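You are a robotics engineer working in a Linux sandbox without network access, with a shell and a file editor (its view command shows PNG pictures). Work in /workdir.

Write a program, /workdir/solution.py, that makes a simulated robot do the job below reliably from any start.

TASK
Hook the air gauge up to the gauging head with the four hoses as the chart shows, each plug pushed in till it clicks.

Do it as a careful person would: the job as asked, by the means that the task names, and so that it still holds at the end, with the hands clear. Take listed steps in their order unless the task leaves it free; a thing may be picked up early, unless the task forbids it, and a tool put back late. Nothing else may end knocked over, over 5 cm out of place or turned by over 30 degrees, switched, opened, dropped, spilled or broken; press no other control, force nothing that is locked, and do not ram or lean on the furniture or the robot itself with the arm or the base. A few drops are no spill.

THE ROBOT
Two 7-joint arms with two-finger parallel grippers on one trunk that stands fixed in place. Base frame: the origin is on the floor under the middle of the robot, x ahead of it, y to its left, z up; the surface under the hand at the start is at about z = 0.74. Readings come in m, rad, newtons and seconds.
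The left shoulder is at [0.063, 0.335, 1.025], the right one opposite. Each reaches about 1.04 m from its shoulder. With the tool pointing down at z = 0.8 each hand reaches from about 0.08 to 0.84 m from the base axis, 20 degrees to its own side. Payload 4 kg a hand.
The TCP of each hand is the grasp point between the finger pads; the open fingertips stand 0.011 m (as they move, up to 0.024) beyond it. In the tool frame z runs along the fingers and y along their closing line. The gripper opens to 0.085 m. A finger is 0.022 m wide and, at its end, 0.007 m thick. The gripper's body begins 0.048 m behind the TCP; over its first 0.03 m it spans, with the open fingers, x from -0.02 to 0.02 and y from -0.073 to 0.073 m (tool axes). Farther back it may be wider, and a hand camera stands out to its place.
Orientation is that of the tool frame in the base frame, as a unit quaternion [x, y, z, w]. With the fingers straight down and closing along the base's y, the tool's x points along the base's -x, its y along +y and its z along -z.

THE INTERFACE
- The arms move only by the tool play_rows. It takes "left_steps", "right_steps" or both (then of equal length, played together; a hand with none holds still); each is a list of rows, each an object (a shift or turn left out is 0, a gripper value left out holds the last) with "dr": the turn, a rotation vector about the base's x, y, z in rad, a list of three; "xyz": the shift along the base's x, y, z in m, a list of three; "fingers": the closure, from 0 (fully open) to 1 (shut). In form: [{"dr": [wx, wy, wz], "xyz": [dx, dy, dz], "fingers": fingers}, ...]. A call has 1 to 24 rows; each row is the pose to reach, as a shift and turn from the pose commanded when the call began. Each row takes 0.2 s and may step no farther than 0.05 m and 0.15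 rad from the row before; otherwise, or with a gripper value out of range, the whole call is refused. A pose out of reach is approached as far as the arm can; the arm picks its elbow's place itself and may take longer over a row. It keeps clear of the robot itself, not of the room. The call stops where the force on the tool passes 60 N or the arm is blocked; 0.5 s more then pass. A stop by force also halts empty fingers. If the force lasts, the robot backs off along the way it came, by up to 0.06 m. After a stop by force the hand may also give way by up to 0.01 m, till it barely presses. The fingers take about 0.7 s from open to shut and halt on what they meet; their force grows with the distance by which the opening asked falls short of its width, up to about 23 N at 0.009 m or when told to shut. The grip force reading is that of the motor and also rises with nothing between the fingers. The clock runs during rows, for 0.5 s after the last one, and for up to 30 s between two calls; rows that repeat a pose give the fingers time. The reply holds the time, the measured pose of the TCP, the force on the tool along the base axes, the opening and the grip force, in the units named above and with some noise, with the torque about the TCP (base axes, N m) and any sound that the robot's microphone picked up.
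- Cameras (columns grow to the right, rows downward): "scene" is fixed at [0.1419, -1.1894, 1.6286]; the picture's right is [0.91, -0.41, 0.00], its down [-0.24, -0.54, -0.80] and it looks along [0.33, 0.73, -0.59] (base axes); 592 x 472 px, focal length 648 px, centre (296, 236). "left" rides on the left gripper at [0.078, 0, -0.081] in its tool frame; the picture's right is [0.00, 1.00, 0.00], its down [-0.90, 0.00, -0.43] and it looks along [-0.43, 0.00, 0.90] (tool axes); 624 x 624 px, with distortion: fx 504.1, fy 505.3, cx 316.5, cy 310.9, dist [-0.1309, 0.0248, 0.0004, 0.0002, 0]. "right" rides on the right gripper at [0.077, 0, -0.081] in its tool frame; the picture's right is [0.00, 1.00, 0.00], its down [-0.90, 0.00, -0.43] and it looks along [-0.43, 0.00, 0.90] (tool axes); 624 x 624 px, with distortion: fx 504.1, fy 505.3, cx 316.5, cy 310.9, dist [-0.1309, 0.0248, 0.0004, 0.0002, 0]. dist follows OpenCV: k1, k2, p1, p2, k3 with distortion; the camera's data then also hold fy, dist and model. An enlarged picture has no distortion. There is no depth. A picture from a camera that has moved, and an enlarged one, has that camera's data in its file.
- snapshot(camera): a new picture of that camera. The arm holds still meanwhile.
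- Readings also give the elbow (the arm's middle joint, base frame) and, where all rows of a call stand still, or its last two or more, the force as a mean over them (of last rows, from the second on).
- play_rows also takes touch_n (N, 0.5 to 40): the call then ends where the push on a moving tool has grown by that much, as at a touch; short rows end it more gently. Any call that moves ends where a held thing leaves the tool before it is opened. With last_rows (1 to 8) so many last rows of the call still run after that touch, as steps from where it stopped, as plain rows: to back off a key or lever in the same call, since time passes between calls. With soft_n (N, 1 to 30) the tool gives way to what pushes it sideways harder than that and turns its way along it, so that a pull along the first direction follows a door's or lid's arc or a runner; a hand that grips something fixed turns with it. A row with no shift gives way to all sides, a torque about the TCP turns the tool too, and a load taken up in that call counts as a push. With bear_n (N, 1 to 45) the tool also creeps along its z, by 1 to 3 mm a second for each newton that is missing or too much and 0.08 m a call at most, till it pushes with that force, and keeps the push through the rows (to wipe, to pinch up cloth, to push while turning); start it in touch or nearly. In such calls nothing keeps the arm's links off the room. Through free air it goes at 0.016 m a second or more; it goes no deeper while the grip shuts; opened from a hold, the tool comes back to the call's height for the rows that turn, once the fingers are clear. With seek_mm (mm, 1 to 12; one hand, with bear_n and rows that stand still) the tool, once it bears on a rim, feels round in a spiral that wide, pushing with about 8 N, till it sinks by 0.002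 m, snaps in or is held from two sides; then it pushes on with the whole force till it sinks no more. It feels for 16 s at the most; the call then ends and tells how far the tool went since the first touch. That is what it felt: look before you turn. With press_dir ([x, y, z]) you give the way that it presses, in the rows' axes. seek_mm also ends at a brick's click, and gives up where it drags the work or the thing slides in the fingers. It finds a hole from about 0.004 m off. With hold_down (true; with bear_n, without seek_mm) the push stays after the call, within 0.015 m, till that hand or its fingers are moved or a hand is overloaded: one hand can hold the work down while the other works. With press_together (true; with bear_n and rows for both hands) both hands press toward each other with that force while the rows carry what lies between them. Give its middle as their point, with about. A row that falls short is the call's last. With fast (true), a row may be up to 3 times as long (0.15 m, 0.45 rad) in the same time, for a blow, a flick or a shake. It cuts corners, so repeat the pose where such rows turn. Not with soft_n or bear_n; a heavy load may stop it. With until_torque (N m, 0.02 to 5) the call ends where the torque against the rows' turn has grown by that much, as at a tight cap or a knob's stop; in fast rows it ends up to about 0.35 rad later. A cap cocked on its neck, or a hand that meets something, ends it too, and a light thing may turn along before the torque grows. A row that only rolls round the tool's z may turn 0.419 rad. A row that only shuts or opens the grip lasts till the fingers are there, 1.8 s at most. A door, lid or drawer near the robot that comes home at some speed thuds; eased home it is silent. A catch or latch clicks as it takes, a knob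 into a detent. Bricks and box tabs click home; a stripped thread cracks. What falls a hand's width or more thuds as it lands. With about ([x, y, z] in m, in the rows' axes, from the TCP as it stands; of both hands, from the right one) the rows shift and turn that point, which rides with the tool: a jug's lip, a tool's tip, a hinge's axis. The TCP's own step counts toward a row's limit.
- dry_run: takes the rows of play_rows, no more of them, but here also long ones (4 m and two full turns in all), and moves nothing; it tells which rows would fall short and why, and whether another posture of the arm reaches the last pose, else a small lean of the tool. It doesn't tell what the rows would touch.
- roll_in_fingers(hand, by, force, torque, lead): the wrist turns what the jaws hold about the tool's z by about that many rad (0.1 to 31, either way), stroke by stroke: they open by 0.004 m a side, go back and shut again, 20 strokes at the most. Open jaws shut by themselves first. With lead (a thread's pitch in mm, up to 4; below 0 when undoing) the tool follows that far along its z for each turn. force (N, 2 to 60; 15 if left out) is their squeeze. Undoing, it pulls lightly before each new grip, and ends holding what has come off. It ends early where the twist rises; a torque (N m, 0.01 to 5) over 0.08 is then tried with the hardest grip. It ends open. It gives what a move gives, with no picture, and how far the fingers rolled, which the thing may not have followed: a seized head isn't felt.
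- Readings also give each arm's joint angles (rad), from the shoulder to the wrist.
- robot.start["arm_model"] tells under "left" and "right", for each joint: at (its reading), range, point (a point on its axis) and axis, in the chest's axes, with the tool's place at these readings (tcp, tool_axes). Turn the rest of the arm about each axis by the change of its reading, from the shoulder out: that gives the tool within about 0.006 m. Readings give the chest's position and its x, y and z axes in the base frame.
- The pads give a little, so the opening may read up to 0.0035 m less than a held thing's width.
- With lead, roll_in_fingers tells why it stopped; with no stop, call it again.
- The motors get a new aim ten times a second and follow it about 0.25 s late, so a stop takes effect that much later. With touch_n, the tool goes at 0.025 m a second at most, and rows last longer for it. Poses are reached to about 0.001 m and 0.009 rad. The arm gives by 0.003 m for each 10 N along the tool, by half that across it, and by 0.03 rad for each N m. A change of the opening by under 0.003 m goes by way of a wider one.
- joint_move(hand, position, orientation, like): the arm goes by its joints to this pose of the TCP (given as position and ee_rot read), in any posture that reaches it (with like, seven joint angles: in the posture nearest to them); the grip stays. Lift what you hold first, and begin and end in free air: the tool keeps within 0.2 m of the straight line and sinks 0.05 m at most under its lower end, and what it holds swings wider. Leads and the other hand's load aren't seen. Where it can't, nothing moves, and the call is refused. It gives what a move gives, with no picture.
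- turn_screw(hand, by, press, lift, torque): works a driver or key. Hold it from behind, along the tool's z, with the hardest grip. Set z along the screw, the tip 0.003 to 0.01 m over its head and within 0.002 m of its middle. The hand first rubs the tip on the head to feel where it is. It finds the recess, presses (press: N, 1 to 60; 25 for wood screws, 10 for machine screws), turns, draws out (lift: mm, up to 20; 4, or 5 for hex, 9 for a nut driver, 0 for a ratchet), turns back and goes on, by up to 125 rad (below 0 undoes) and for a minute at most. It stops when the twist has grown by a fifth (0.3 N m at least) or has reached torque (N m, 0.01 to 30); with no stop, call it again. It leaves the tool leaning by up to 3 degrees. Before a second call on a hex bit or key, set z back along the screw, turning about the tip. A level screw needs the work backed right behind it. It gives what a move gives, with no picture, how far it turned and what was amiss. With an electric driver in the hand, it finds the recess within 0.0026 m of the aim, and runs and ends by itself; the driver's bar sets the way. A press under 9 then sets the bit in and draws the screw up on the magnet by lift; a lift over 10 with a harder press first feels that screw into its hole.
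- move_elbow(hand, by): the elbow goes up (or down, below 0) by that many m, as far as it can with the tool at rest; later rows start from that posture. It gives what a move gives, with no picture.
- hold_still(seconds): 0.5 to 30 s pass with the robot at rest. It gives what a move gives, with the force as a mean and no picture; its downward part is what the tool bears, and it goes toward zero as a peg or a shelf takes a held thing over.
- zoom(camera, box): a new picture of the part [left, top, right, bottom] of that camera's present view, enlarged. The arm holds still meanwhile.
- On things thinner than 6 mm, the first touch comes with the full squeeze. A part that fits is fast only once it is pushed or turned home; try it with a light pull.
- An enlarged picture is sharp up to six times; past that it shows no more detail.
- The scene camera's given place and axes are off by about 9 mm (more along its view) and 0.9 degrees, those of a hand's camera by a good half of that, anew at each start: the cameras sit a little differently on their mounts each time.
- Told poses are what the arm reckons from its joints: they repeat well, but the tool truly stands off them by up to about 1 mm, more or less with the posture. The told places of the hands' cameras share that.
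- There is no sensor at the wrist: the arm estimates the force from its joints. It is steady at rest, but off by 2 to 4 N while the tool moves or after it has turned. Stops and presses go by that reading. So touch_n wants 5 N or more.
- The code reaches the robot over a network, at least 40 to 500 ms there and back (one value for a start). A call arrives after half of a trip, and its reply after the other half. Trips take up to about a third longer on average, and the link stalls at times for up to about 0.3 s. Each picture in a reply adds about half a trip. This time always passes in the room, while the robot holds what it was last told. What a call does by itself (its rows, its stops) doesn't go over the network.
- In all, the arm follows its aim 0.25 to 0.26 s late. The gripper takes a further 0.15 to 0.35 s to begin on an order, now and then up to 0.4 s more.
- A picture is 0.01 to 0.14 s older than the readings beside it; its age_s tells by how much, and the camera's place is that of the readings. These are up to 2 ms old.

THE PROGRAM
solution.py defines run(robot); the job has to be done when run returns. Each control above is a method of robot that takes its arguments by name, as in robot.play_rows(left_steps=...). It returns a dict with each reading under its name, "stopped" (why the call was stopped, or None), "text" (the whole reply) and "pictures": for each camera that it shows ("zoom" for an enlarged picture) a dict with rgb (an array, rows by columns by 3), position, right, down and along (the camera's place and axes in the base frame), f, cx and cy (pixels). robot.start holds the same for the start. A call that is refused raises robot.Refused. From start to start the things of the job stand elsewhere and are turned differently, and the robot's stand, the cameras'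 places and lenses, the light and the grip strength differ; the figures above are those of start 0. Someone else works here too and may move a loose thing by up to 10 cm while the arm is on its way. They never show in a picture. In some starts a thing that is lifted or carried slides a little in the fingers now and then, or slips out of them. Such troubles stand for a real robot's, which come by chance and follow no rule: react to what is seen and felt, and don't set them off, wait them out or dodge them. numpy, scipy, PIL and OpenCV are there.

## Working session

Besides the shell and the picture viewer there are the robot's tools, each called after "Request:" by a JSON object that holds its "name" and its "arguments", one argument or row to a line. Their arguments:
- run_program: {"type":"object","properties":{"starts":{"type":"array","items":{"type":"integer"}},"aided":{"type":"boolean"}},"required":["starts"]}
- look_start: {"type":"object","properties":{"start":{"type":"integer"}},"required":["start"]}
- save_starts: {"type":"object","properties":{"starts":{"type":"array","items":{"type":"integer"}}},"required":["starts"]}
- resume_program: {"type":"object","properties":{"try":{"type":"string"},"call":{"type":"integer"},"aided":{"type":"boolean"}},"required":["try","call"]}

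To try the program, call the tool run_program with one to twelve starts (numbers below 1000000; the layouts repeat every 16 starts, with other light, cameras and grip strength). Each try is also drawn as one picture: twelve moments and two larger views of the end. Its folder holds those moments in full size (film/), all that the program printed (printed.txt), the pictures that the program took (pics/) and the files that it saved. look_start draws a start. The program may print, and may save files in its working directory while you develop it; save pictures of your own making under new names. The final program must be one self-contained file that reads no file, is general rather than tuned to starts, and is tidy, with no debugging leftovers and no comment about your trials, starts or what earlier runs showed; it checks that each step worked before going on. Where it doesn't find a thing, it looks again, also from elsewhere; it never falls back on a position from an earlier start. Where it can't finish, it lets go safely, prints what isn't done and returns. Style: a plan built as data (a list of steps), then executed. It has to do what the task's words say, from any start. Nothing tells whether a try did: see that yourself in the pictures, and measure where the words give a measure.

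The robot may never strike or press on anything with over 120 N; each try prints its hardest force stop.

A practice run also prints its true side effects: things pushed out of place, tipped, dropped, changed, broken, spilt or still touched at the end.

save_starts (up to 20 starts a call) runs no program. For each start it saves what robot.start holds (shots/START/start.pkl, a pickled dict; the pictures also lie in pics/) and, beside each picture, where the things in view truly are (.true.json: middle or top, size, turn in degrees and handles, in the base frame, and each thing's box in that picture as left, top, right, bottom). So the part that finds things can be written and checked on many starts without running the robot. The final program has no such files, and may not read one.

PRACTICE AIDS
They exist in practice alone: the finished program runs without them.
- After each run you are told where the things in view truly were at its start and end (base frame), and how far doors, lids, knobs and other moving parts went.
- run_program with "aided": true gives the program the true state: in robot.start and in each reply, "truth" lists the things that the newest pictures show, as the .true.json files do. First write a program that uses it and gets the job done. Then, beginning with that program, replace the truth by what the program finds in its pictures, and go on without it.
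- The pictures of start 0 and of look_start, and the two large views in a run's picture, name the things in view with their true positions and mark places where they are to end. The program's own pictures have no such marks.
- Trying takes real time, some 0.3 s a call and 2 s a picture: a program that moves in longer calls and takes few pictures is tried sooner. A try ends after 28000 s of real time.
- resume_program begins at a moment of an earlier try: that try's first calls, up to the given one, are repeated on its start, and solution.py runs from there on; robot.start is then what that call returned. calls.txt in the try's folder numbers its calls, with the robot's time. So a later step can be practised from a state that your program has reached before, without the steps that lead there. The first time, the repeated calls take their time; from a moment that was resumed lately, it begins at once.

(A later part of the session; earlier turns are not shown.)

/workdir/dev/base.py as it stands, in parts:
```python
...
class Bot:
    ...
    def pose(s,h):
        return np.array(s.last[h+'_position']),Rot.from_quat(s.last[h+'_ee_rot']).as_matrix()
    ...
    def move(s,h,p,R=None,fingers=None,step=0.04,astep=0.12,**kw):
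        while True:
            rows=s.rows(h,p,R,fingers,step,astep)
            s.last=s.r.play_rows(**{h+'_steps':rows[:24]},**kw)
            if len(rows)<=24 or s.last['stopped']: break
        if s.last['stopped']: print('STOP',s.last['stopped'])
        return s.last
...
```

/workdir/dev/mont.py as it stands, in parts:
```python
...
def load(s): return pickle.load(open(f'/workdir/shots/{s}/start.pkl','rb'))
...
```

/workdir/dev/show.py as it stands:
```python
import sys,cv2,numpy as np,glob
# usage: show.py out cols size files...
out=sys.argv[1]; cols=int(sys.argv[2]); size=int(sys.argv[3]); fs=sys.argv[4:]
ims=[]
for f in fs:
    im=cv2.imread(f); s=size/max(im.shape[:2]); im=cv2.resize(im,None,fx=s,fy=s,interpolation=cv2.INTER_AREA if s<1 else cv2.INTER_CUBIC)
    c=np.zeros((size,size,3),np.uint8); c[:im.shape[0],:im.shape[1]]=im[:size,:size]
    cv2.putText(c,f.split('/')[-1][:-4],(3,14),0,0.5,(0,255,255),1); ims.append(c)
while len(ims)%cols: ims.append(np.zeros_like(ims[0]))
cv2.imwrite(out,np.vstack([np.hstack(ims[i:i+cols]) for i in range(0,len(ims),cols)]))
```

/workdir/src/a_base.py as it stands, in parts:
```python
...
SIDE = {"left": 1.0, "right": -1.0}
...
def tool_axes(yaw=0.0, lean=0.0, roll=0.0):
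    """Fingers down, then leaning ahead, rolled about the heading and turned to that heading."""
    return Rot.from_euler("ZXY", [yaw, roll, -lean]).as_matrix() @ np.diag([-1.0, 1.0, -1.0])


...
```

Request:
{"name": "run_program", "arguments": {
  "starts": [1,2,3,5,6,8,11,13],
  "aided": true
}}

```text
start 1: the program ran to its end; ended at 78 s after 69 calls; force stops 0; side effects: none; picture: runs/005_start1/film.png
truly, at the start (base frame, m): red hose middle [0.311, -0.173, 0.743]; red plug middle [0.456, -0.208, 0.747], turned -116.0 degrees; red plug middle [0.428, -0.266, 0.747], turned -116.0 degrees; blue hose middle [0.508, 0.345, 0.743]; blue plug middle [0.656, 0.362, 0.747], turned -96.0 degrees; blue plug middle [0.65, 0.298, 0.747], turned -96.0 degrees; yellow hose middle [0.348, 0.251, 0.743]; yellow plug middle [0.496, 0.271, 0.747], turned -94.0 degrees; yellow plug middle [0.491, 0.208, 0.747], turned -94.0 degrees; green hose middle [0.404, -0.435, 0.743]; green plug middle [0.549, -0.396, 0.747], turned -88.0 degrees; green plug middle [0.551, -0.46, 0.747], turned -88.0 degrees; air gauge middle [0.558, 0.07, 0.9], turned -85.0 degrees; gauging head middle [0.58, -0.174, 0.816], turned -88.0 degrees
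truly, at the end (base frame, m): red hose middle [0.311, -0.173, 0.743]; red plug middle [0.456, -0.208, 0.747], turned -116.0 degrees; red plug middle [0.428, -0.266, 0.747], turned -116.0 degrees; blue hose middle [0.508, 0.345, 0.743]; blue plug middle [0.656, 0.362, 0.747], turned -96.0 degrees; blue plug middle [0.65, 0.298, 0.747], turned -96.0 degrees; yellow hose middle [0.348, 0.251, 0.743]; yellow plug middle [0.496, 0.271, 0.747], turned -94.0 degrees; yellow plug middle [0.491, 0.208, 0.747], turned -94.0 degrees; green hose middle [0.404, -0.435, 0.743]; green plug middle [0.549, -0.396, 0.747], turned -88.0 degrees; green plug middle [0.551, -0.46, 0.747], turned -88.0 degrees
short right [ 0.39088472 -0.18060405  0.85988703] [0.4068, -0.1983, 0.8765]

start 2: the program ran to its end; ended at 81 s after 69 calls; force stops 0; side effects: none; picture: runs/005_start2/film.png
truly, at the start (base frame, m): red hose middle [0.415, -0.262, 0.743]; red plug middle [0.533, -0.171, 0.747], turned -65.0 degrees; red plug middle [0.56, -0.229, 0.747], turned -65.0 degrees; blue hose middle [0.387, 0.407, 0.743]; blue plug middle [0.523, 0.469, 0.747], turned -78.0 degrees; blue plug middle [0.537, 0.406, 0.747], turned -77.0 degrees; yellow hose middle [0.603, 0.386, 0.743]; yellow plug middle [0.748, 0.352, 0.747], turned -115.0 degrees; yellow plug middle [0.721, 0.294, 0.747], turned -115.0 degrees; green hose middle [0.426, -0.409, 0.743]; green plug middle [0.575, -0.392, 0.747], turned -96.0 degrees; green plug middle [0.568, -0.456, 0.747], turned -96.0 degrees; air gauge middle [0.732, 0.106, 0.9], turned -87.0 degrees
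truly, at the end (base frame, m): red hose middle [0.415, -0.262, 0.743]; red plug middle [0.533, -0.171, 0.747], turned -65.0 degrees; red plug middle [0.56, -0.229, 0.747], turned -65.0 degrees; blue hose middle [0.387, 0.407, 0.743]; blue plug middle [0.523, 0.469, 0.747], turned -78.0 degrees; blue plug middle [0.537, 0.406, 0.747], turned -77.0 degrees; yellow hose middle [0.603, 0.386, 0.743]; yellow plug middle [0.748, 0.352, 0.747], turned -115.0 degrees; yellow plug middle [0.721, 0.294, 0.747], turned -115.0 degrees; green hose middle [0.426, -0.409, 0.743]; green plug middle [0.575, -0.392, 0.747], turned -96.0 degrees; green plug middle [0.568, -0.456, 0.747], turned -96.0 degrees

start 3: the program ran to its end; ended at 106 s after 69 calls; force stops 0; side effects: none; picture: runs/005_start3/film.png
truly, at the start (base frame, m): red hose middle [0.588, -0.286, 0.743]; red plug middle [0.733, -0.322, 0.747], turned -116.0 degrees; red plug middle [0.705, -0.379, 0.747], turned -116.0 degrees; blue hose middle [0.616, 0.469, 0.743]; blue plug middle [0.763, 0.44, 0.747], turned -114.0 degrees; blue plug middle [0.737, 0.381, 0.747], turned -114.0 degrees; yellow hose middle [0.495, 0.283, 0.743]; yellow plug middle [0.636, 0.331, 0.747], turned -84.0 degrees; yellow plug middle [0.644, 0.268, 0.747], turned -84.0 degrees; green hose middle [0.459, -0.422, 0.743]; green plug middle [0.605, -0.385, 0.747], turned -88.0 degrees; green plug middle [0.606, -0.449, 0.747], turned -88.0 degrees; air gauge middle [0.682, 0.124, 0.9], turned -99.0 degrees
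truly, at the end (base frame, m): red hose middle [0.588, -0.286, 0.743]; red plug middle [0.733, -0.322, 0.747], turned -116.0 degrees; red plug middle [0.705, -0.379, 0.747], turned -116.0 degrees; blue hose middle [0.616, 0.469, 0.743]; blue plug middle [0.763, 0.44, 0.747], turned -114.0 degrees; blue plug middle [0.737, 0.381, 0.747], turned -114.0 degrees; yellow hose middle [0.495, 0.283, 0.743]; yellow plug middle [0.636, 0.331, 0.747], turned -84.0 degrees; yellow plug middle [0.644, 0.268, 0.747], turned -84.0 degrees; green hose middle [0.459, -0.422, 0.743]; green plug middle [0.605, -0.385, 0.747], turned -88.0 degrees; green plug middle [0.606, -0.449, 0.747], turned -88.0 degrees

start 5: the program ran to its end; ended at 80 s after 69 calls; force stops 0; side effects: none; picture: runs/005_start5/film.png
truly, at the start (base frame, m): red hose middle [0.352, -0.324, 0.743]; red plug middle [0.462, -0.223, 0.747], turned -60.0 degrees; red plug middle [0.492, -0.275, 0.747], turned -60.0 degrees; blue hose middle [0.459, 0.396, 0.745]; blue plug middle [0.598, 0.451, 0.747], turned -85.0 degrees; blue plug middle [0.607, 0.389, 0.747], turned -81.0 degrees; yellow hose middle [0.363, 0.38, 0.744]; yellow plug middle [0.511, 0.385, 0.747], turned -96.0 degrees; yellow plug middle [0.504, 0.334, 0.747], turned -99.0 degrees; green hose middle [0.41, -0.327, 0.748]; green plug middle [0.548, -0.336, 0.748], turned 93.0 degrees; green plug middle [0.546, -0.387, 0.747], turned 63.0 degrees; air gauge middle [0.598, 0.173, 0.9], turned -87.0 degrees; gauging head middle [0.571, -0.07, 0.816], turned -94.0 degrees
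truly, at the end (base frame, m): red hose middle [0.352, -0.324, 0.743]; red plug middle [0.462, -0.223, 0.747], turned -60.0 degrees; red plug middle [0.492, -0.275, 0.747], turned -60.0 degrees; blue hose middle [0.459, 0.396, 0.745]; blue plug middle [0.598, 0.451, 0.747], turned -85.0 degrees; blue plug middle [0.607, 0.389, 0.747], turned -81.0 degrees; yellow hose middle [0.363, 0.38, 0.744]; yellow plug middle [0.511, 0.385, 0.747], turned -96.0 degrees; yellow plug middle [0.504, 0.334, 0.747], turned -99.0 degrees; green hose middle [0.41, -0.327, 0.748]; green plug middle [0.548, -0.336, 0.748], turned 93.0 degrees; green plug middle [0.546, -0.387, 0.747], turned 63.0 degrees; air gauge middle [0.598, 0.173, 0.9], turned -87.0 degrees

start 6: the program ran to its end; ended at 84 s after 69 calls; force stops 0; side effects: none; picture: runs/005_start6/film.png
truly, at the start (base frame, m): red hose middle [0.536, -0.233, 0.745]; red plug middle [0.663, -0.198, 0.747], turned -66.0 degrees; red plug middle [0.689, -0.257, 0.747], turned -66.0 degrees; blue hose middle [0.489, 0.516, 0.743]; blue plug middle [0.632, 0.559, 0.747], turned -86.0 degrees; blue plug middle [0.637, 0.495, 0.747], turned -86.0 degrees; yellow hose middle [0.509, 0.358, 0.743]; yellow plug middle [0.638, 0.434, 0.747], turned -72.0 degrees; yellow plug middle [0.658, 0.373, 0.747], turned -72.0 degrees; green hose middle [0.342, -0.226, 0.743]; green plug middle [0.49, -0.201, 0.747], turned -93.0 degrees; green plug middle [0.487, -0.265, 0.747], turned -93.0 degrees; air gauge middle [0.575, 0.208, 0.9], turned -86.0 degrees; gauging head middle [0.653, -0.026, 0.816], turned -88.0 degrees
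truly, at the end (base frame, m): red hose middle [0.536, -0.233, 0.745]; red plug middle [0.663, -0.198, 0.747], turned -66.0 degrees; red plug middle [0.689, -0.257, 0.747], turned -66.0 degrees; blue hose middle [0.489, 0.516, 0.743]; blue plug middle [0.632, 0.559, 0.747], turned -86.0 degrees; blue plug middle [0.637, 0.495, 0.747], turned -86.0 degrees; yellow hose middle [0.509, 0.358, 0.743]; yellow plug middle [0.638, 0.434, 0.747], turned -72.0 degrees; yellow plug middle [0.658, 0.373, 0.747], turned -72.0 degrees; green hose middle [0.342, -0.226, 0.743]; green plug middle [0.49, -0.201, 0.747], turned -93.0 degrees; green plug middle [0.487, -0.265, 0.747], turned -93.0 degrees; air gauge middle [0.575, 0.208, 0.9], turned -86.0 degrees
short left [0.3862304  0.19479994 0.85988703] [0.393, 0.187, 0.8666]

start 8: the program ran to its end; ended at 82 s after 69 calls; force stops 0; side effects: none; picture: runs/005_start8/film.png
truly, at the start (base frame, m): red hose middle [0.359, -0.271, 0.743]; red plug middle [0.496, -0.212, 0.747], turned -77.0 degrees; red plug middle [0.509, -0.277, 0.747], turned -81.0 degrees; blue hose middle [0.326, 0.517, 0.743]; blue plug middle [0.475, 0.501, 0.747], turned -108.0 degrees; blue plug middle [0.456, 0.441, 0.747], turned -108.0 degrees; yellow hose middle [0.324, 0.293, 0.743]; yellow plug middle [0.468, 0.335, 0.747], turned -86.0 degrees; yellow plug middle [0.472, 0.272, 0.747], turned -86.0 degrees; green hose middle [0.506, -0.335, 0.744]; green plug middle [0.649, -0.374, 0.747], turned -114.0 degrees; green plug middle [0.631, -0.413, 0.747], turned -114.0 degrees; air gauge middle [0.606, 0.169, 0.9], turned -84.0 degrees; gauging head middle [0.596, -0.072, 0.816], turned -85.0 degrees
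truly, at the end (base frame, m): red hose middle [0.359, -0.271, 0.743]; red plug middle [0.496, -0.212, 0.747], turned -77.0 degrees; red plug middle [0.509, -0.277, 0.747], turned -81.0 degrees; blue hose middle [0.326, 0.517, 0.743]; blue plug middle [0.475, 0.501, 0.747], turned -108.0 degrees; blue plug middle [0.456, 0.441, 0.747], turned -108.0 degrees; yellow hose middle [0.324, 0.293, 0.743]; yellow plug middle [0.468, 0.335, 0.747], turned -86.0 degrees; yellow plug middle [0.472, 0.272, 0.747], turned -86.0 degrees; green hose middle [0.506, -0.335, 0.744]; green plug middle [0.649, -0.374, 0.747], turned -114.0 degrees; green plug middle [0.631, -0.413, 0.747], turned -114.0 degrees; air gauge middle [0.606, 0.169, 0.9], turned -84.0 degrees

start 11: the program ran to its end; ended at 95 s after 69 calls; force stops 0; side effects: none; picture: runs/005_start11/film.png
truly, at the start (base frame, m): red hose middle [0.377, -0.18, 0.743]; red plug middle [0.526, -0.197, 0.747], turned -109.0 degrees; red plug middle [0.505, -0.257, 0.747], turned -109.0 degrees; blue hose middle [0.598, 0.428, 0.743]; blue plug middle [0.745, 0.402, 0.747], turned -112.0 degrees; blue plug middle [0.721, 0.343, 0.747], turned -112.0 degrees; yellow hose middle [0.502, 0.178, 0.743]; yellow plug middle [0.613, 0.279, 0.747], turned -60.0 degrees; yellow plug middle [0.645, 0.224, 0.747], turned -60.0 degrees; green hose middle [0.568, -0.407, 0.743]; green plug middle [0.718, -0.408, 0.747], turned -103.0 degrees; green plug middle [0.704, -0.471, 0.747], turned -103.0 degrees; air gauge middle [0.651, 0.062, 0.9], turned -92.0 degrees; gauging head middle [0.671, -0.167, 0.816], turned -89.0 degrees
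truly, at the end (base frame, m): red hose middle [0.377, -0.18, 0.743]; red plug middle [0.526, -0.197, 0.747], turned -109.0 degrees; red plug middle [0.505, -0.257, 0.747], turned -109.0 degrees; blue hose middle [0.598, 0.428, 0.743]; blue plug middle [0.745, 0.402, 0.747], turned -112.0 degrees; blue plug middle [0.721, 0.343, 0.747], turned -112.0 degrees; yellow hose middle [0.502, 0.178, 0.743]; yellow plug middle [0.613, 0.279, 0.747], turned -60.0 degrees; yellow plug middle [0.645, 0.224, 0.747], turned -60.0 degrees; green hose middle [0.568, -0.407, 0.743]; green plug middle [0.718, -0.408, 0.747], turned -103.0 degrees; green plug middle [0.704, -0.471, 0.747], turned -103.0 degrees; gauging head middle [0.671, -0.167, 0.816], turned -89.0 degrees
short right [ 0.52348749 -0.21763349  0.90273797] [0.5514, -0.1778, 0.9068]
short right [ 0.50982784 -0.21190626  0.8952967 ] [0.5091, -0.1836, 0.8952]
short right [0.42, -0.36, 1.08] [0.391, -0.2831, 1.066]
short right [0.58, -0.42, 1.08] [0.4981, -0.2984, 1.0808]
short right [0.33, -0.38, 1.1] [0.4981, -0.2984, 1.0808]

start 13: the program ran to its end; ended at 88 s after 69 calls; force stops 0; side effects: none; picture: runs/005_start13/film.png
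truly, at the start (base frame, m): red hose middle [0.531, -0.315, 0.743]; red plug middle [0.67, -0.259, 0.747], turned -81.0 degrees; red plug middle [0.679, -0.323, 0.747], turned -75.0 degrees; blue hose middle [0.542, 0.378, 0.747]; blue plug middle [0.665, 0.461, 0.747], turned -70.0 degrees; blue plug middle [0.687, 0.401, 0.747], turned -69.0 degrees; yellow hose middle [0.466, 0.382, 0.743]; yellow plug middle [0.616, 0.385, 0.747], turned -101.0 degrees; yellow plug middle [0.603, 0.321, 0.747], turned -101.0 degrees; green hose middle [0.478, -0.407, 0.744]; green plug middle [0.585, -0.303, 0.747], turned -61.0 degrees; green plug middle [0.627, -0.369, 0.747], turned -64.0 degrees; gauging head middle [0.595, -0.117, 0.816], turned -89.0 degrees; air gauge middle [0.618, 0.118, 0.9], turned -86.0 degrees
truly, at the end (base frame, m): red hose middle [0.531, -0.315, 0.743]; red plug middle [0.67, -0.259, 0.747], turned -81.0 degrees; red plug middle [0.679, -0.323, 0.747], turned -75.0 degrees; blue hose middle [0.542, 0.378, 0.747]; blue plug middle [0.665, 0.461, 0.747], turned -70.0 degrees; blue plug middle [0.687, 0.401, 0.747], turned -69.0 degrees; yellow hose middle [0.466, 0.382, 0.743]; yellow plug middle [0.616, 0.385, 0.747], turned -101.0 degrees; yellow plug middle [0.603, 0.321, 0.747], turned -101.0 degrees; green hose middle [0.478, -0.407, 0.744]; green plug middle [0.585, -0.303, 0.747], turned -61.0 degrees; green plug middle [0.627, -0.369, 0.747], turned -64.0 degrees
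```

```bash
cd /workdir; ls runs; cat runs/*/printed.txt | grep -E "short|STOP" | tail; d=$(ls -d runs/*start6 | tail -1); python3 dev/show.py dev/a.png 5 320 $(ls $d/pics/*.png | grep -v 000_)
```

```text
002_start0
003_start0
004_start0
005_start1
005_start11
005_start13
005_start2
005_start3
005_start5
005_start6
005_start8
STOP stopped in row 1 (right hand): the force on the tool changed by as much as was asked; the commanded pose now lies on the row's line, as far along as the tool got
STOP stopped in row 1 (right hand): the force on the tool changed by as much as was asked; the commanded pose now lies on the row's line, as far along as the tool got
short right [ 0.39088472 -0.18060405  0.85988703] [0.4068, -0.1983, 0.8765]
short right [ 0.52348749 -0.21763349  0.90273797] [0.5514, -0.1778, 0.9068]
short right [ 0.50982784 -0.21190626  0.8952967 ] [0.5091, -0.1836, 0.8952]
short right [0.42, -0.36, 1.08] [0.391, -0.2831, 1.066]
short right [0.58, -0.42, 1.08] [0.4981, -0.2984, 1.0808]
short right [0.33, -0.38, 1.1] [0.4981, -0.2984, 1.0808]
short left [0.3862304  0.19479994 0.85988703] [0.393, 0.187, 0.8666]
```

View /workdir/dev/a.png

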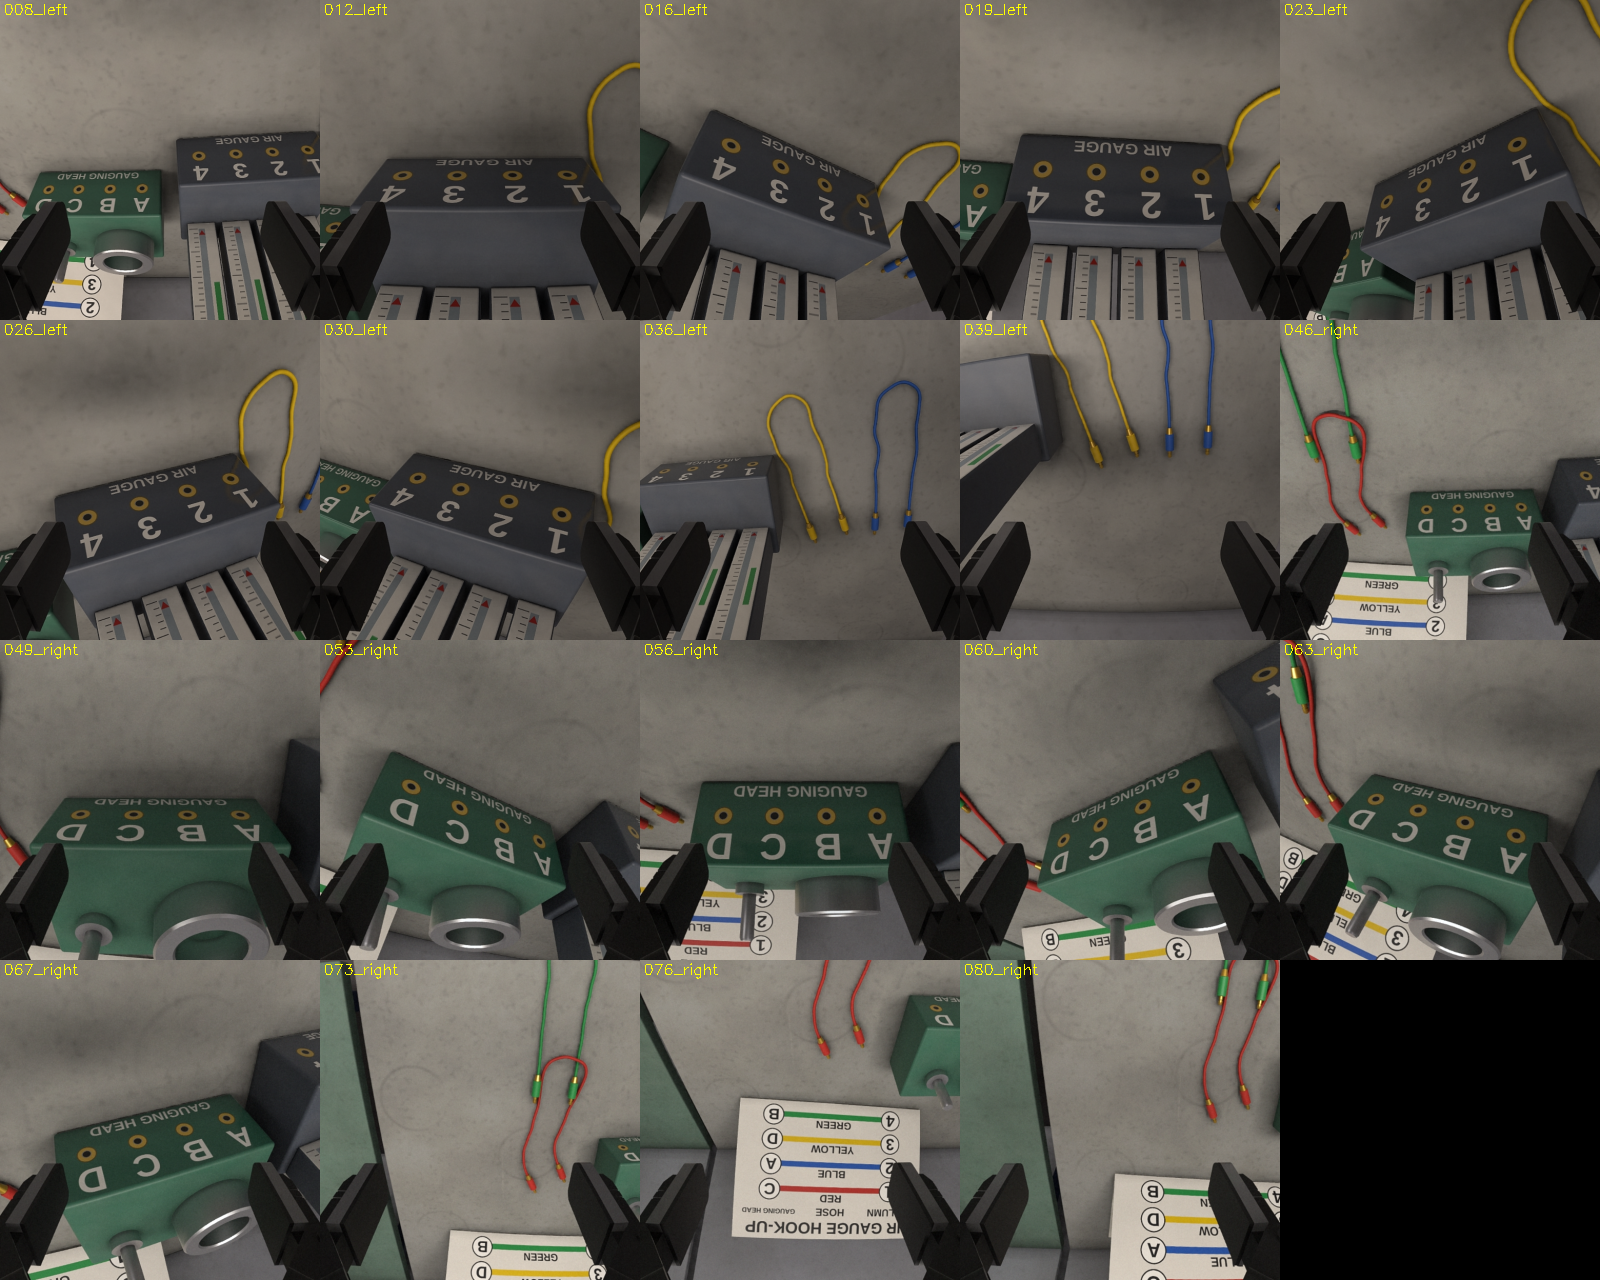

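```bash
cd /workdir; python3 - <<'E'
import pickle,numpy as np
for s in [11,3,1]:
    log=pickle.load(open(f'runs/005_start{s}/log.pkl','rb'))
    print(s)
    for tag,h,r,last in log:
        if h=='right' or s==3: print(' ',tag,h[0],last['t'],last[h+'_joint angles'],last[h+'_elbow'], [l for l in last['text'].split('\n') if not l.startswith(('left','right','chest','t:'))])
for s in range(16):
    d=pickle.load(open(f'shots/{s}/start.pkl','rb')); print(s,d['left_joint angles'],d['right_joint angles'])
E
```

```text
11
  first r 55.4 [-1.328, -0.29, -1.948, 1.993, -0.08, 0.766, 2.519] [0.016, -0.2111, 1.4259] []
  cal r 59.3 [-2.693, -0.641, -2.831, 1.433, -0.206, 1.096, 3.054] [0.2801, -0.2039, 1.3609] []
  cal r 62.4 [-2.829, -0.569, -3.051, 1.55, -0.054, 0.962, 3.061] [0.2709, -0.243, 1.379] []
  cal r 66.2 [-2.149, -0.515, -2.498, 2.356, 0.058, -0.234, 2.594] [0.1612, -0.1438, 1.389] []
  cal r 70.1 [-2.161, -0.604, -2.454, 1.691, -0.18, 0.78, 2.302] [0.181, -0.119, 1.3692] []
  cal r 73.8 [-2.065, -0.653, -2.484, 1.696, 0.091, 0.801, 2.609] [0.1681, -0.094, 1.357] []
  cal r 77.5 [-2.845, -0.382, -3.058, 1.988, -0.178, 0.464, 3.063] [0.2049, -0.2671, 1.415] []
  top r 85.1 [-2.969, -0.065, -3.037, 1.73, 0.002, 1.346, 3.061] [0.0837, -0.3071, 1.4451] []
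  chart r 89.6 [-2.88, 0.017, -2.916, 1.89, 0.042, 0.768, 3.077] [0.049, -0.314, 1.446] []
  top r 92.4 [-2.88, 0.017, -2.916, 1.89, 0.042, 0.768, 3.077] [0.049, -0.314, 1.446] []
3
  first l 13.7 [1.262, 0.119, 0.393, 2.035, 0.318, 0.789, 2.07] [0.082, 0.2821, 1.4419] []
  cal l 19.3 [0.337, 0.679, -0.028, 1.34, 0.021, 1.127, 2.93] [0.311, 0.2479, 1.352] []
  cal l 23.3 [0.77, 0.536, 0.251, 1.689, 0.173, 0.759, 2.066] [0.219, 0.1831, 1.3859] []
  cal l 27.3 [1.105, 0.545, 0.773, 2.365, 0.51, -0.302, 2.232] [0.166, 0.1348, 1.382] []
  cal l 32.4 [-0.503, 0.726, -1.094, 1.81, 0.803, 0.784, 2.937] [0.2971, 0.4699, 1.3431] []
  cal l 36.5 [0.307, 0.67, -0.646, 1.698, 0.977, 1.108, 1.951] [0.3081, 0.2579, 1.357] []
  cal l 40.6 [-0.635, 0.731, -1.089, 1.92, 0.642, 0.553, 2.532] [0.2781, 0.5017, 1.3421] []
  top l 48.1 [-1.052, 0.386, -1.361, 1.588, 0.379, 1.478, 2.81] [0.127, 0.468, 1.4169] []
  top l 52.1 [-0.625, 0.731, -1.096, 1.011, 0.642, 1.71, 2.902] [0.2789, 0.4989, 1.3418] []
  first r 60.8 [-0.044, 0.328, -1.187, 1.991, 0.75, 0.997, 1.628] [0.1889, -0.3451, 1.4249] []
  cal r 64.9 [-0.063, 0.876, -0.99, 1.354, 0.737, 1.292, 2.07] [0.379, -0.3581, 1.2981] []
  cal r 69.1 [-0.387, 0.717, -1.178, 1.894, 1.005, 0.853, 2.318] [0.3089, -0.4409, 1.3458] []
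  cal r 73.5 [0.557, 0.559, -0.375, 2.176, 1.585, 0.719, 0.759] [0.25, -0.2179, 1.3829] []
  cal r 77.6 [0.372, 0.698, -0.559, 1.494, 0.724, 1.122, 1.3] [0.3121, -0.2389, 1.349] []
  cal r 81.7 [0.466, 0.782, -0.597, 1.452, 0.871, 1.325, 1.759] [0.3251, -0.204, 1.3259] []
  cal r 85.7 [-0.358, 0.527, -0.874, 2.073, 0.763, 0.351, 1.934] [0.2519, -0.4102, 1.3913] []
  top r 93.3 [-1.077, 0.452, -1.471, 1.592, 0.454, 1.508, 2.728] [0.1351, -0.4921, 1.406] []
  chart r 97.1 [-1.274, 0.272, -1.641, 1.862, 0.555, 0.869, 2.562] [0.0798, -0.436, 1.432] []
  top r 101.0 [-0.637, 0.744, -1.138, 1.012, 0.667, 1.717, 2.89] [0.28, -0.5041, 1.338] []
1
  first r 44.9 [2.929, -0.309, 1.82, 2.047, 0.75, 0.981, 1.646] [0.182, -0.343, 1.4268] []
  cal r 47.7 [2.721, -0.763, 1.916, 1.785, 0.78, 1.176, 2.128] [0.327, -0.4342, 1.3329] []
  cal r 50.7 [2.269, -0.712, 1.627, 2.222, 1.052, 0.813, 2.477] [0.243, -0.5289, 1.3479] []
  cal r 54.0 [2.803, -0.337, 2.244, 2.527, 1.881, 0.414, 1.129] [0.1919, -0.36, 1.4237] []
  cal r 57.4 [3.051, -0.593, 2.061, 1.995, 0.988, 1.059, 1.117] [0.2912, -0.3361, 1.377] []
  cal r 60.5 [3.06, -1.061, 1.562, 1.984, 1.293, 1.735, 1.215] [0.4239, -0.348, 1.235] []
  cal r 63.5 [2.297, -1.388, 1.096, 2.344, 1.401, 1.421, 1.539] [0.3401, -0.633, 1.107] []
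  top r 68.9 [2.091, -0.833, 1.182, 1.642, 0.777, 1.801, 2.293] [0.2211, -0.5918, 1.312] []
  chart r 71.8 [2.068, -0.757, 1.11, 1.913, 1.107, 1.377, 2.049] [0.204, -0.576, 1.3341] []
  top r 74.6 [2.403, -0.944, 1.492, 1.059, 1.037, 1.923, 2.695] [0.317, -0.5482, 1.277] []
0 [0.564, 0.155, -0.093, 1.344, 0.014, 1.644, 2.485] [-0.782, 0.559, -1.415, 1.541, 0.552, 1.513, 2.498]
1 [0.291, 0.365, -0.384, 1.227, 0.134, 1.574, 2.492] [2.157, -0.497, 1.264, 1.499, 0.483, 1.777, 2.318]
2 [0.236, 0.33, -0.387, 1.335, 0.124, 1.501, 2.529] [-0.169, 0.236, -0.723, 1.33, 0.154, 1.634, 2.616]
3 [-0.126, 0.386, -0.538, 1.407, 0.195, 1.403, 2.728] [-0.77, 0.445, -1.607, 1.445, 0.447, 1.698, 2.358]
4 [-0.009, 0.201, -0.489, 1.307, 0.094, 1.655, 2.677] [-0.393, 0.3, -1.026, 1.478, 0.258, 1.508, 2.513]
5 [-0.175, 0.229, -0.681, 1.534, 0.145, 1.429, 2.627] [-0.272, 0.319, -0.913, 1.513, 0.253, 1.435, 2.491]
6 [0.049, 0.082, -0.239, 1.525, 0.021, 1.534, 2.854] [-0.021, 0.349, -0.7, 1.435, 0.225, 1.438, 2.463]
7 [0.093, 0.199, -0.368, 1.344, 0.072, 1.611, 2.69] [-0.389, 0.222, -0.899, 1.513, 0.175, 1.489, 2.63]
8 [0.014, 0.101, -0.3, 1.501, 0.03, 1.545, 2.827] [0.202, 0.358, -0.496, 1.183, 0.168, 1.639, 2.482]
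9 [-0.129, 0.251, -0.698, 1.354, 0.159, 1.595, 2.594] [-0.407, 0.309, -1.056, 1.464, 0.267, 1.522, 2.499]
10 [0.021, 0.354, -0.656, 1.454, 0.218, 1.405, 2.459] [-0.82, 0.553, -1.433, 1.567, 0.55, 1.501, 2.513]
11 [0.389, 0.38, -0.279, 1.173, 0.103, 1.6, 2.494] [-0.761, 0.545, -1.436, 1.443, 0.539, 1.611, 2.512]
12 [0.106, 0.312, -0.503, 1.433, 0.148, 1.435, 2.531] [-0.897, 0.555, -1.574, 1.45, 0.559, 1.674, 2.529]
13 [-0.194, 0.316, -0.883, 1.304, 0.244, 1.628, 2.494] [-0.501, 0.492, -1.096, 1.452, 0.438, 1.457, 2.546]
14 [-0.101, 0.339, -0.419, 1.475, 0.136, 1.356, 2.815] [-0.351, 0.508, -0.995, 1.365, 0.422, 1.489, 2.524]
15 [0.649, 0.161, 0.002, 1.356, 0.0, 1.625, 2.494] [-0.476, 0.307, -1.096, 1.553, 0.276, 1.447, 2.508]
```

```bash
cd /workdir; cat > dev/t1.py <<'E'
def run(robot):
    b=Bot(robot)
    def ex(r): return [l for l in r['text'].split('\n') if not l.startswith(('left_','right_','chest','t:'))]
    for h,s in SIDE.items():
        p=b.pose(h)[0]; b.move(h,[0.42,p[1],max(p[2],1.1)])
        b.move(h,[0.42,0.6*s,1.02],tool_axes())
        print(h,b.last[h+'_joint angles'],b.last[h+'_elbow'])
        t0=b.last['t']
        b.last=r=robot.joint_move(hand=h,position=[0.42,0.6*s,1.02],orientation=[0,1,0,0],like=[-1.3,0.75,-1.1,1.5,0.7,1.3,2.9])
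        print(h,r['t']-t0,r[h+'_joint angles'],r[h+'_elbow'],ex(r))
    def dry(h,way):
        p0,R0=b.pose(h)
        rows=[{'xyz':(np.array(p)-p0).tolist(),'dr':Rot.from_matrix(R@R0.T).as_rotvec().tolist()} for p,R in way]
        t=time.time(); r=robot.dry_run(**{h+'_steps':rows}); return r,time.time()-t
    def at(c,yaw,lean=0.35,roll=0):
        R=tool_axes(np.radians(yaw),lean,roll); return np.array(c)-0.021*R[:,2],R
    first=True
    for h,plug,yaw,port,roll in [('right',[0.589,-0.531],21,[0.5,-0.15],0),('right',[0.627,-0.369],30,[0.66,0.18],0),('right',[0.43,-0.106],20,[0.5,0.28],0),('right',[0.43,-0.266],-26,[0.49,-0.2],0),('right',[0.45,-0.45],-90,[0.61,0.24],0),('right',[0.45,-0.45],-130,[0.61,0.24],0.25),('right',[0.5,-0.5],60,[0.61,0.24],0.25),
         ('left',[0.827,0.366],-35,[0.58,0.1],0),('left',[0.763,0.44],-24,[0.655,-0.246],0),('left',[0.763,0.44],-24,[0.655,-0.246],-0.25),('left',[0.464,0.22],-32,[0.55,-0.2],-0.25),('left',[0.456,0.5],-25,[0.55,-0.2],0),('left',[0.4,0.277],30,[0.5,0.05],0),('left',[0.45,0.5],90,[0.65,-0.24],-0.25),('left',[0.35,0.3],90,[0.65,-0.24],-0.25)]:
        way=[at(plug+[0.95],yaw),at(plug+[0.747],yaw),at(plug+[0.9],yaw),at([min(plug[0],port[0]-0.1),plug[1],0.9],yaw),at([port[0]-0.1,port[1],0.9],0,roll=roll),at([port[0]-0.04,port[1],0.78],0,roll=roll),at([port[0]-0.01,port[1],0.78],0,roll=roll)]
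        r,t=dry(h,way)
        if first: print(r,t); first=False
        print(h,plug,yaw,port,roll,'->',r['text'])
E
cat src/a_base.py dev/base.py dev/t1.py > solution.py
```

```text
(no output)
```

Request:
{"name": "run_program", "arguments": {
  "starts": [1]
}}

```text
start 1: the program ran to its end; ended at 22 s after 21 calls; force stops 0; side effects: none; picture: runs/006_start1/film.png
truly, at the start (base frame, m): red hose middle [0.311, -0.173, 0.743]; red plug middle [0.456, -0.208, 0.747], turned -116.0 degrees; red plug middle [0.428, -0.266, 0.747], turned -116.0 degrees; blue hose middle [0.508, 0.345, 0.743]; blue plug middle [0.656, 0.362, 0.747], turned -96.0 degrees; blue plug middle [0.65, 0.298, 0.747], turned -96.0 degrees; yellow hose middle [0.348, 0.251, 0.743]; yellow plug middle [0.496, 0.271, 0.747], turned -94.0 degrees; yellow plug middle [0.491, 0.208, 0.747], turned -94.0 degrees; green hose middle [0.404, -0.435, 0.743]; green plug middle [0.549, -0.396, 0.747], turned -88.0 degrees; green plug middle [0.551, -0.46, 0.747], turned -88.0 degrees; air gauge middle [0.558, 0.07, 0.9], turned -85.0 degrees; gauging head middle [0.58, -0.174, 0.816], turned -88.0 degrees
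truly, at the end (base frame, m): red hose middle [0.311, -0.173, 0.743]; red plug middle [0.456, -0.208, 0.747], turned -116.0 degrees; red plug middle [0.428, -0.266, 0.747], turned -116.0 degrees; blue hose middle [0.508, 0.345, 0.743]; blue plug middle [0.656, 0.362, 0.747], turned -96.0 degrees; blue plug middle [0.65, 0.298, 0.747], turned -96.0 degrees; yellow hose middle [0.348, 0.251, 0.743]; yellow plug middle [0.496, 0.271, 0.747], turned -94.0 degrees; yellow plug middle [0.491, 0.208, 0.747], turned -94.0 degrees; green hose middle [0.404, -0.435, 0.743]; green plug middle [0.549, -0.396, 0.747], turned -88.0 degrees; green plug middle [0.551, -0.46, 0.747], turned -88.0 degrees
left [-1.384, 0.826, -1.52, 1.468, 0.819, 1.599, 3.065] [0.1049, 0.6321, 1.3148]
left 0.8000000000000007 [-1.375, 0.82, -1.513, 1.468, 0.819, 1.6, 3.061] [0.1079, 0.6299, 1.316] []
right [1.716, -0.993, 1.356, 1.525, 0.988, 1.775, 2.916] [0.1211, -0.674, 1.2601]
right 10.3 [-1.375, 0.817, -1.508, 1.471, 0.817, 1.592, 3.061] [0.1068, -0.6292, 1.3168] []
{'stopped': None, 'text': 'every row is in reach', 'every row is in reach': '', 'pictures': {}} 0.918919563293457
right [0.589, -0.531] 21 [0.5, -0.15] 0 -> every row is in reach
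right [0.627, -0.369] 30 [0.66, 0.18] 0 -> every row is in reach
right [0.43, -0.106] 20 [0.5, 0.28] 0 -> every row is in reach
right [0.43, -0.266] -26 [0.49, -0.2] 0 -> every row is in reach
right [0.45, -0.45] -90 [0.61, 0.24] 0 -> every row is in reach
right [0.45, -0.45] -130 [0.61, 0.24] 0.25 -> every row is in reach
right [0.5, -0.5] 60 [0.61, 0.24] 0.25 -> right hand would fall short: row 1, 2, 3, 4, 5 (row 1: joint 6, 7 at its end (1 is at the shoulder); short by 0.072 m and 0.611 rad; another posture of the arm reaches the last pose)
left [0.827, 0.366] -35 [0.58, 0.1] 0 -> left hand would fall short: row 1, 2, 3, 4 (row 1: joint 7 at its end (1 is at the shoulder); short by 0.186 m and 0.279 rad; another posture of the arm reaches the last pose)
left [0.763, 0.44] -24 [0.655, -0.246] 0 -> left hand would fall short: row 1, 2, 3, 4, 7 (row 1: joint 7 at its end (1 is at the shoulder); short by 0.083 m and 0.122 rad; no clear posture reaches the last pose from here; it does with the tool turned by [-0.175, -0.192, -0.07] rad about the base axes)
left [0.763, 0.44] -24 [0.655, -0.246] -0.25 -> left hand would fall short: row 1, 2, 3, 4 (row 1: joint 7 at its end (1 is at the shoulder); short by 0.083 m and 0.122 rad; another posture of the arm reaches the last pose)
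left [0.464, 0.22] -32 [0.55, -0.2] -0.25 -> every row is in reach
left [0.456, 0.5] -25 [0.55, -0.2] 0 -> every row is in reach
left [0.4, 0.277] 30 [0.5, 0.05] 0 -> every row is in reach
left [0.45, 0.5] 90 [0.65, -0.24] -0.25 -> every row is in reach
left [0.35, 0.3] 90 [0.65, -0.24] -0.25 -> every row is in reach
```

```bash
cd /workdir; d=$(ls -d runs/* | tail -1); cat $d/printed.txt | cut -c1-900 | head -22
```

```text
left [-1.384, 0.826, -1.52, 1.468, 0.819, 1.599, 3.065] [0.1049, 0.6321, 1.3148]
left 0.8000000000000007 [-1.375, 0.82, -1.513, 1.468, 0.819, 1.6, 3.061] [0.1079, 0.6299, 1.316] []
right [1.716, -0.993, 1.356, 1.525, 0.988, 1.775, 2.916] [0.1211, -0.674, 1.2601]
right 10.3 [-1.375, 0.817, -1.508, 1.471, 0.817, 1.592, 3.061] [0.1068, -0.6292, 1.3168] []
{'stopped': None, 'text': 'every row is in reach', 'every row is in reach': '', 'pictures': {}} 0.918919563293457
right [0.589, -0.531] 21 [0.5, -0.15] 0 -> every row is in reach
right [0.627, -0.369] 30 [0.66, 0.18] 0 -> every row is in reach
right [0.43, -0.106] 20 [0.5, 0.28] 0 -> every row is in reach
right [0.43, -0.266] -26 [0.49, -0.2] 0 -> every row is in reach
right [0.45, -0.45] -90 [0.61, 0.24] 0 -> every row is in reach
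right [0.45, -0.45] -130 [0.61, 0.24] 0.25 -> every row is in reach
right [0.5, -0.5] 60 [0.61, 0.24] 0.25 -> right hand would fall short: row 1, 2, 3, 4, 5 (row 1: joint 6, 7 at its end (1 is at the shoulder); short by 0.072 m and 0.611 rad; another posture of the arm reaches the last pose)
left [0.827, 0.366] -35 [0.58, 0.1] 0 -> left hand would fall short: row 1, 2, 3, 4 (row 1: joint 7 at its end (1 is at the shoulder); short by 0.186 m and 0.279 rad; another posture of the arm reaches the last pose)
left [0.763, 0.44] -24 [0.655, -0.246] 0 -> left hand would fall short: row 1, 2, 3, 4, 7 (row 1: joint 7 at its end (1 is at the shoulder); short by 0.083 m and 0.122 rad; no clear posture reaches the last pose from here; it does with the tool turned by [-0.175, -0.192, -0.07] rad about the base axes)
left [0.763, 0.44] -24 [0.655, -0.246] -0.25 -> left hand would fall short: row 1, 2, 3, 4 (row 1: joint 7 at its end (1 is at the shoulder); short by 0.083 m and 0.122 rad; another posture of the arm reaches the last pose)
left [0.464, 0.22] -32 [0.55, -0.2] -0.25 -> every row is in reach
left [0.456, 0.5] -25 [0.55, -0.2] 0 -> every row is in reach
left [0.4, 0.277] 30 [0.5, 0.05] 0 -> every row is in reach
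left [0.45, 0.5] 90 [0.65, -0.24] -0.25 -> every row is in reach
left [0.35, 0.3] 90 [0.65, -0.24] -0.25 -> every row is in reach
```

```bash
cd /workdir; python3 - <<'E'
s=open('dev/t1.py').read()
s=s.replace("0.6*s,1.02],tool_axes())","0.55*s,1.05],tool_axes(0,0.35))")
s=s.replace("position=[0.42,0.6*s,1.02],orientation=[0,1,0,0],like=[-1.3,0.75,-1.1,1.5,0.7,1.3,2.9]","position=[0.42,0.55*s,1.05],orientation=Rot.from_matrix(tool_axes(0,0.35)).as_quat().tolist(),like=[-1.3,0.75,-1.5,1.7,-2.3,-1.1,-0.3]")
s=s.replace("if first: print(r,t); first=False","")
open('dev/t1.py','w').write(s)
E
cat src/a_base.py dev/base.py dev/t1.py > solution.py
```

```text
(no output)
```

Request:
{"name": "run_program", "arguments": {
  "starts": [1],
  "aided": true
}}

```text
start 1: the program ran to its end; ended at 37 s after 21 calls; force stops 0; side effects: none; picture: runs/007_start1/film.png
truly, at the start (base frame, m): red hose middle [0.311, -0.173, 0.743]; red plug middle [0.456, -0.208, 0.747], turned -116.0 degrees; red plug middle [0.428, -0.266, 0.747], turned -116.0 degrees; blue hose middle [0.508, 0.345, 0.743]; blue plug middle [0.656, 0.362, 0.747], turned -96.0 degrees; blue plug middle [0.65, 0.298, 0.747], turned -96.0 degrees; yellow hose middle [0.348, 0.251, 0.743]; yellow plug middle [0.496, 0.271, 0.747], turned -94.0 degrees; yellow plug middle [0.491, 0.208, 0.747], turned -94.0 degrees; green hose middle [0.404, -0.435, 0.743]; green plug middle [0.549, -0.396, 0.747], turned -88.0 degrees; green plug middle [0.551, -0.46, 0.747], turned -88.0 degrees; air gauge middle [0.558, 0.07, 0.9], turned -85.0 degrees; gauging head middle [0.58, -0.174, 0.816], turned -88.0 degrees
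truly, at the end (base frame, m): red hose middle [0.311, -0.173, 0.743]; red plug middle [0.456, -0.208, 0.747], turned -116.0 degrees; red plug middle [0.428, -0.266, 0.747], turned -116.0 degrees; blue hose middle [0.508, 0.345, 0.743]; blue plug middle [0.656, 0.362, 0.747], turned -96.0 degrees; blue plug middle [0.65, 0.298, 0.747], turned -96.0 degrees; yellow hose middle [0.348, 0.251, 0.743]; yellow plug middle [0.496, 0.271, 0.747], turned -94.0 degrees; yellow plug middle [0.491, 0.208, 0.747], turned -94.0 degrees; green hose middle [0.404, -0.435, 0.743]; green plug middle [0.549, -0.396, 0.747], turned -88.0 degrees; green plug middle [0.551, -0.46, 0.747], turned -88.0 degrees
left [-1.545, 1.052, -2.087, 1.787, 1.082, 1.578, 2.677] [0.0549, 0.6931, 1.2378]
left 13.0 [-1.749, 0.689, -1.752, 1.787, -2.431, -1.166, -0.103] [0.001, 0.5859, 1.353] []
right [1.489, -1.009, 1.054, 1.838, 1.011, 1.508, 2.724] [0.0401, -0.683, 1.2541]
right 12.099999999999998 [-1.744, 0.686, -1.752, 1.785, -2.426, -1.171, -0.112] [0.0019, -0.586, 1.3541] []
right [0.589, -0.531] 21 [0.5, -0.15] 0 -> every row is in reach
right [0.627, -0.369] 30 [0.66, 0.18] 0 -> every row is in reach
right [0.43, -0.106] 20 [0.5, 0.28] 0 -> every row is in reach
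right [0.43, -0.266] -26 [0.49, -0.2] 0 -> every row is in reach
right [0.45, -0.45] -90 [0.61, 0.24] 0 -> every row is in reach
right [0.45, -0.45] -130 [0.61, 0.24] 0.25 -> every row is in reach
right [0.5, -0.5] 60 [0.61, 0.24] 0.25 -> every row is in reach
left [0.827, 0.366] -35 [0.58, 0.1] 0 -> every row is in reach
left [0.763, 0.44] -24 [0.655, -0.246] 0 -> left hand would fall short: row 7 (row 7: joint 4 at its end (1 is at the shoulder); short by 0.017 m and 0.0 rad; no clear posture reaches the last pose from here; it does with the tool turned by [-0.175, -0.192, -0.07] rad about the base axes)
left [0.763, 0.44] -24 [0.655, -0.246] -0.25 -> every row is in reach
left [0.464, 0.22] -32 [0.55, -0.2] -0.25 -> every row is in reach
left [0.456, 0.5] -25 [0.55, -0.2] 0 -> every row is in reach
left [0.4, 0.277] 30 [0.5, 0.05] 0 -> every row is in reach
left [0.45, 0.5] 90 [0.65, -0.24] -0.25 -> every row is in reach
left [0.35, 0.3] 90 [0.65, -0.24] -0.25 -> every row is in reach
```

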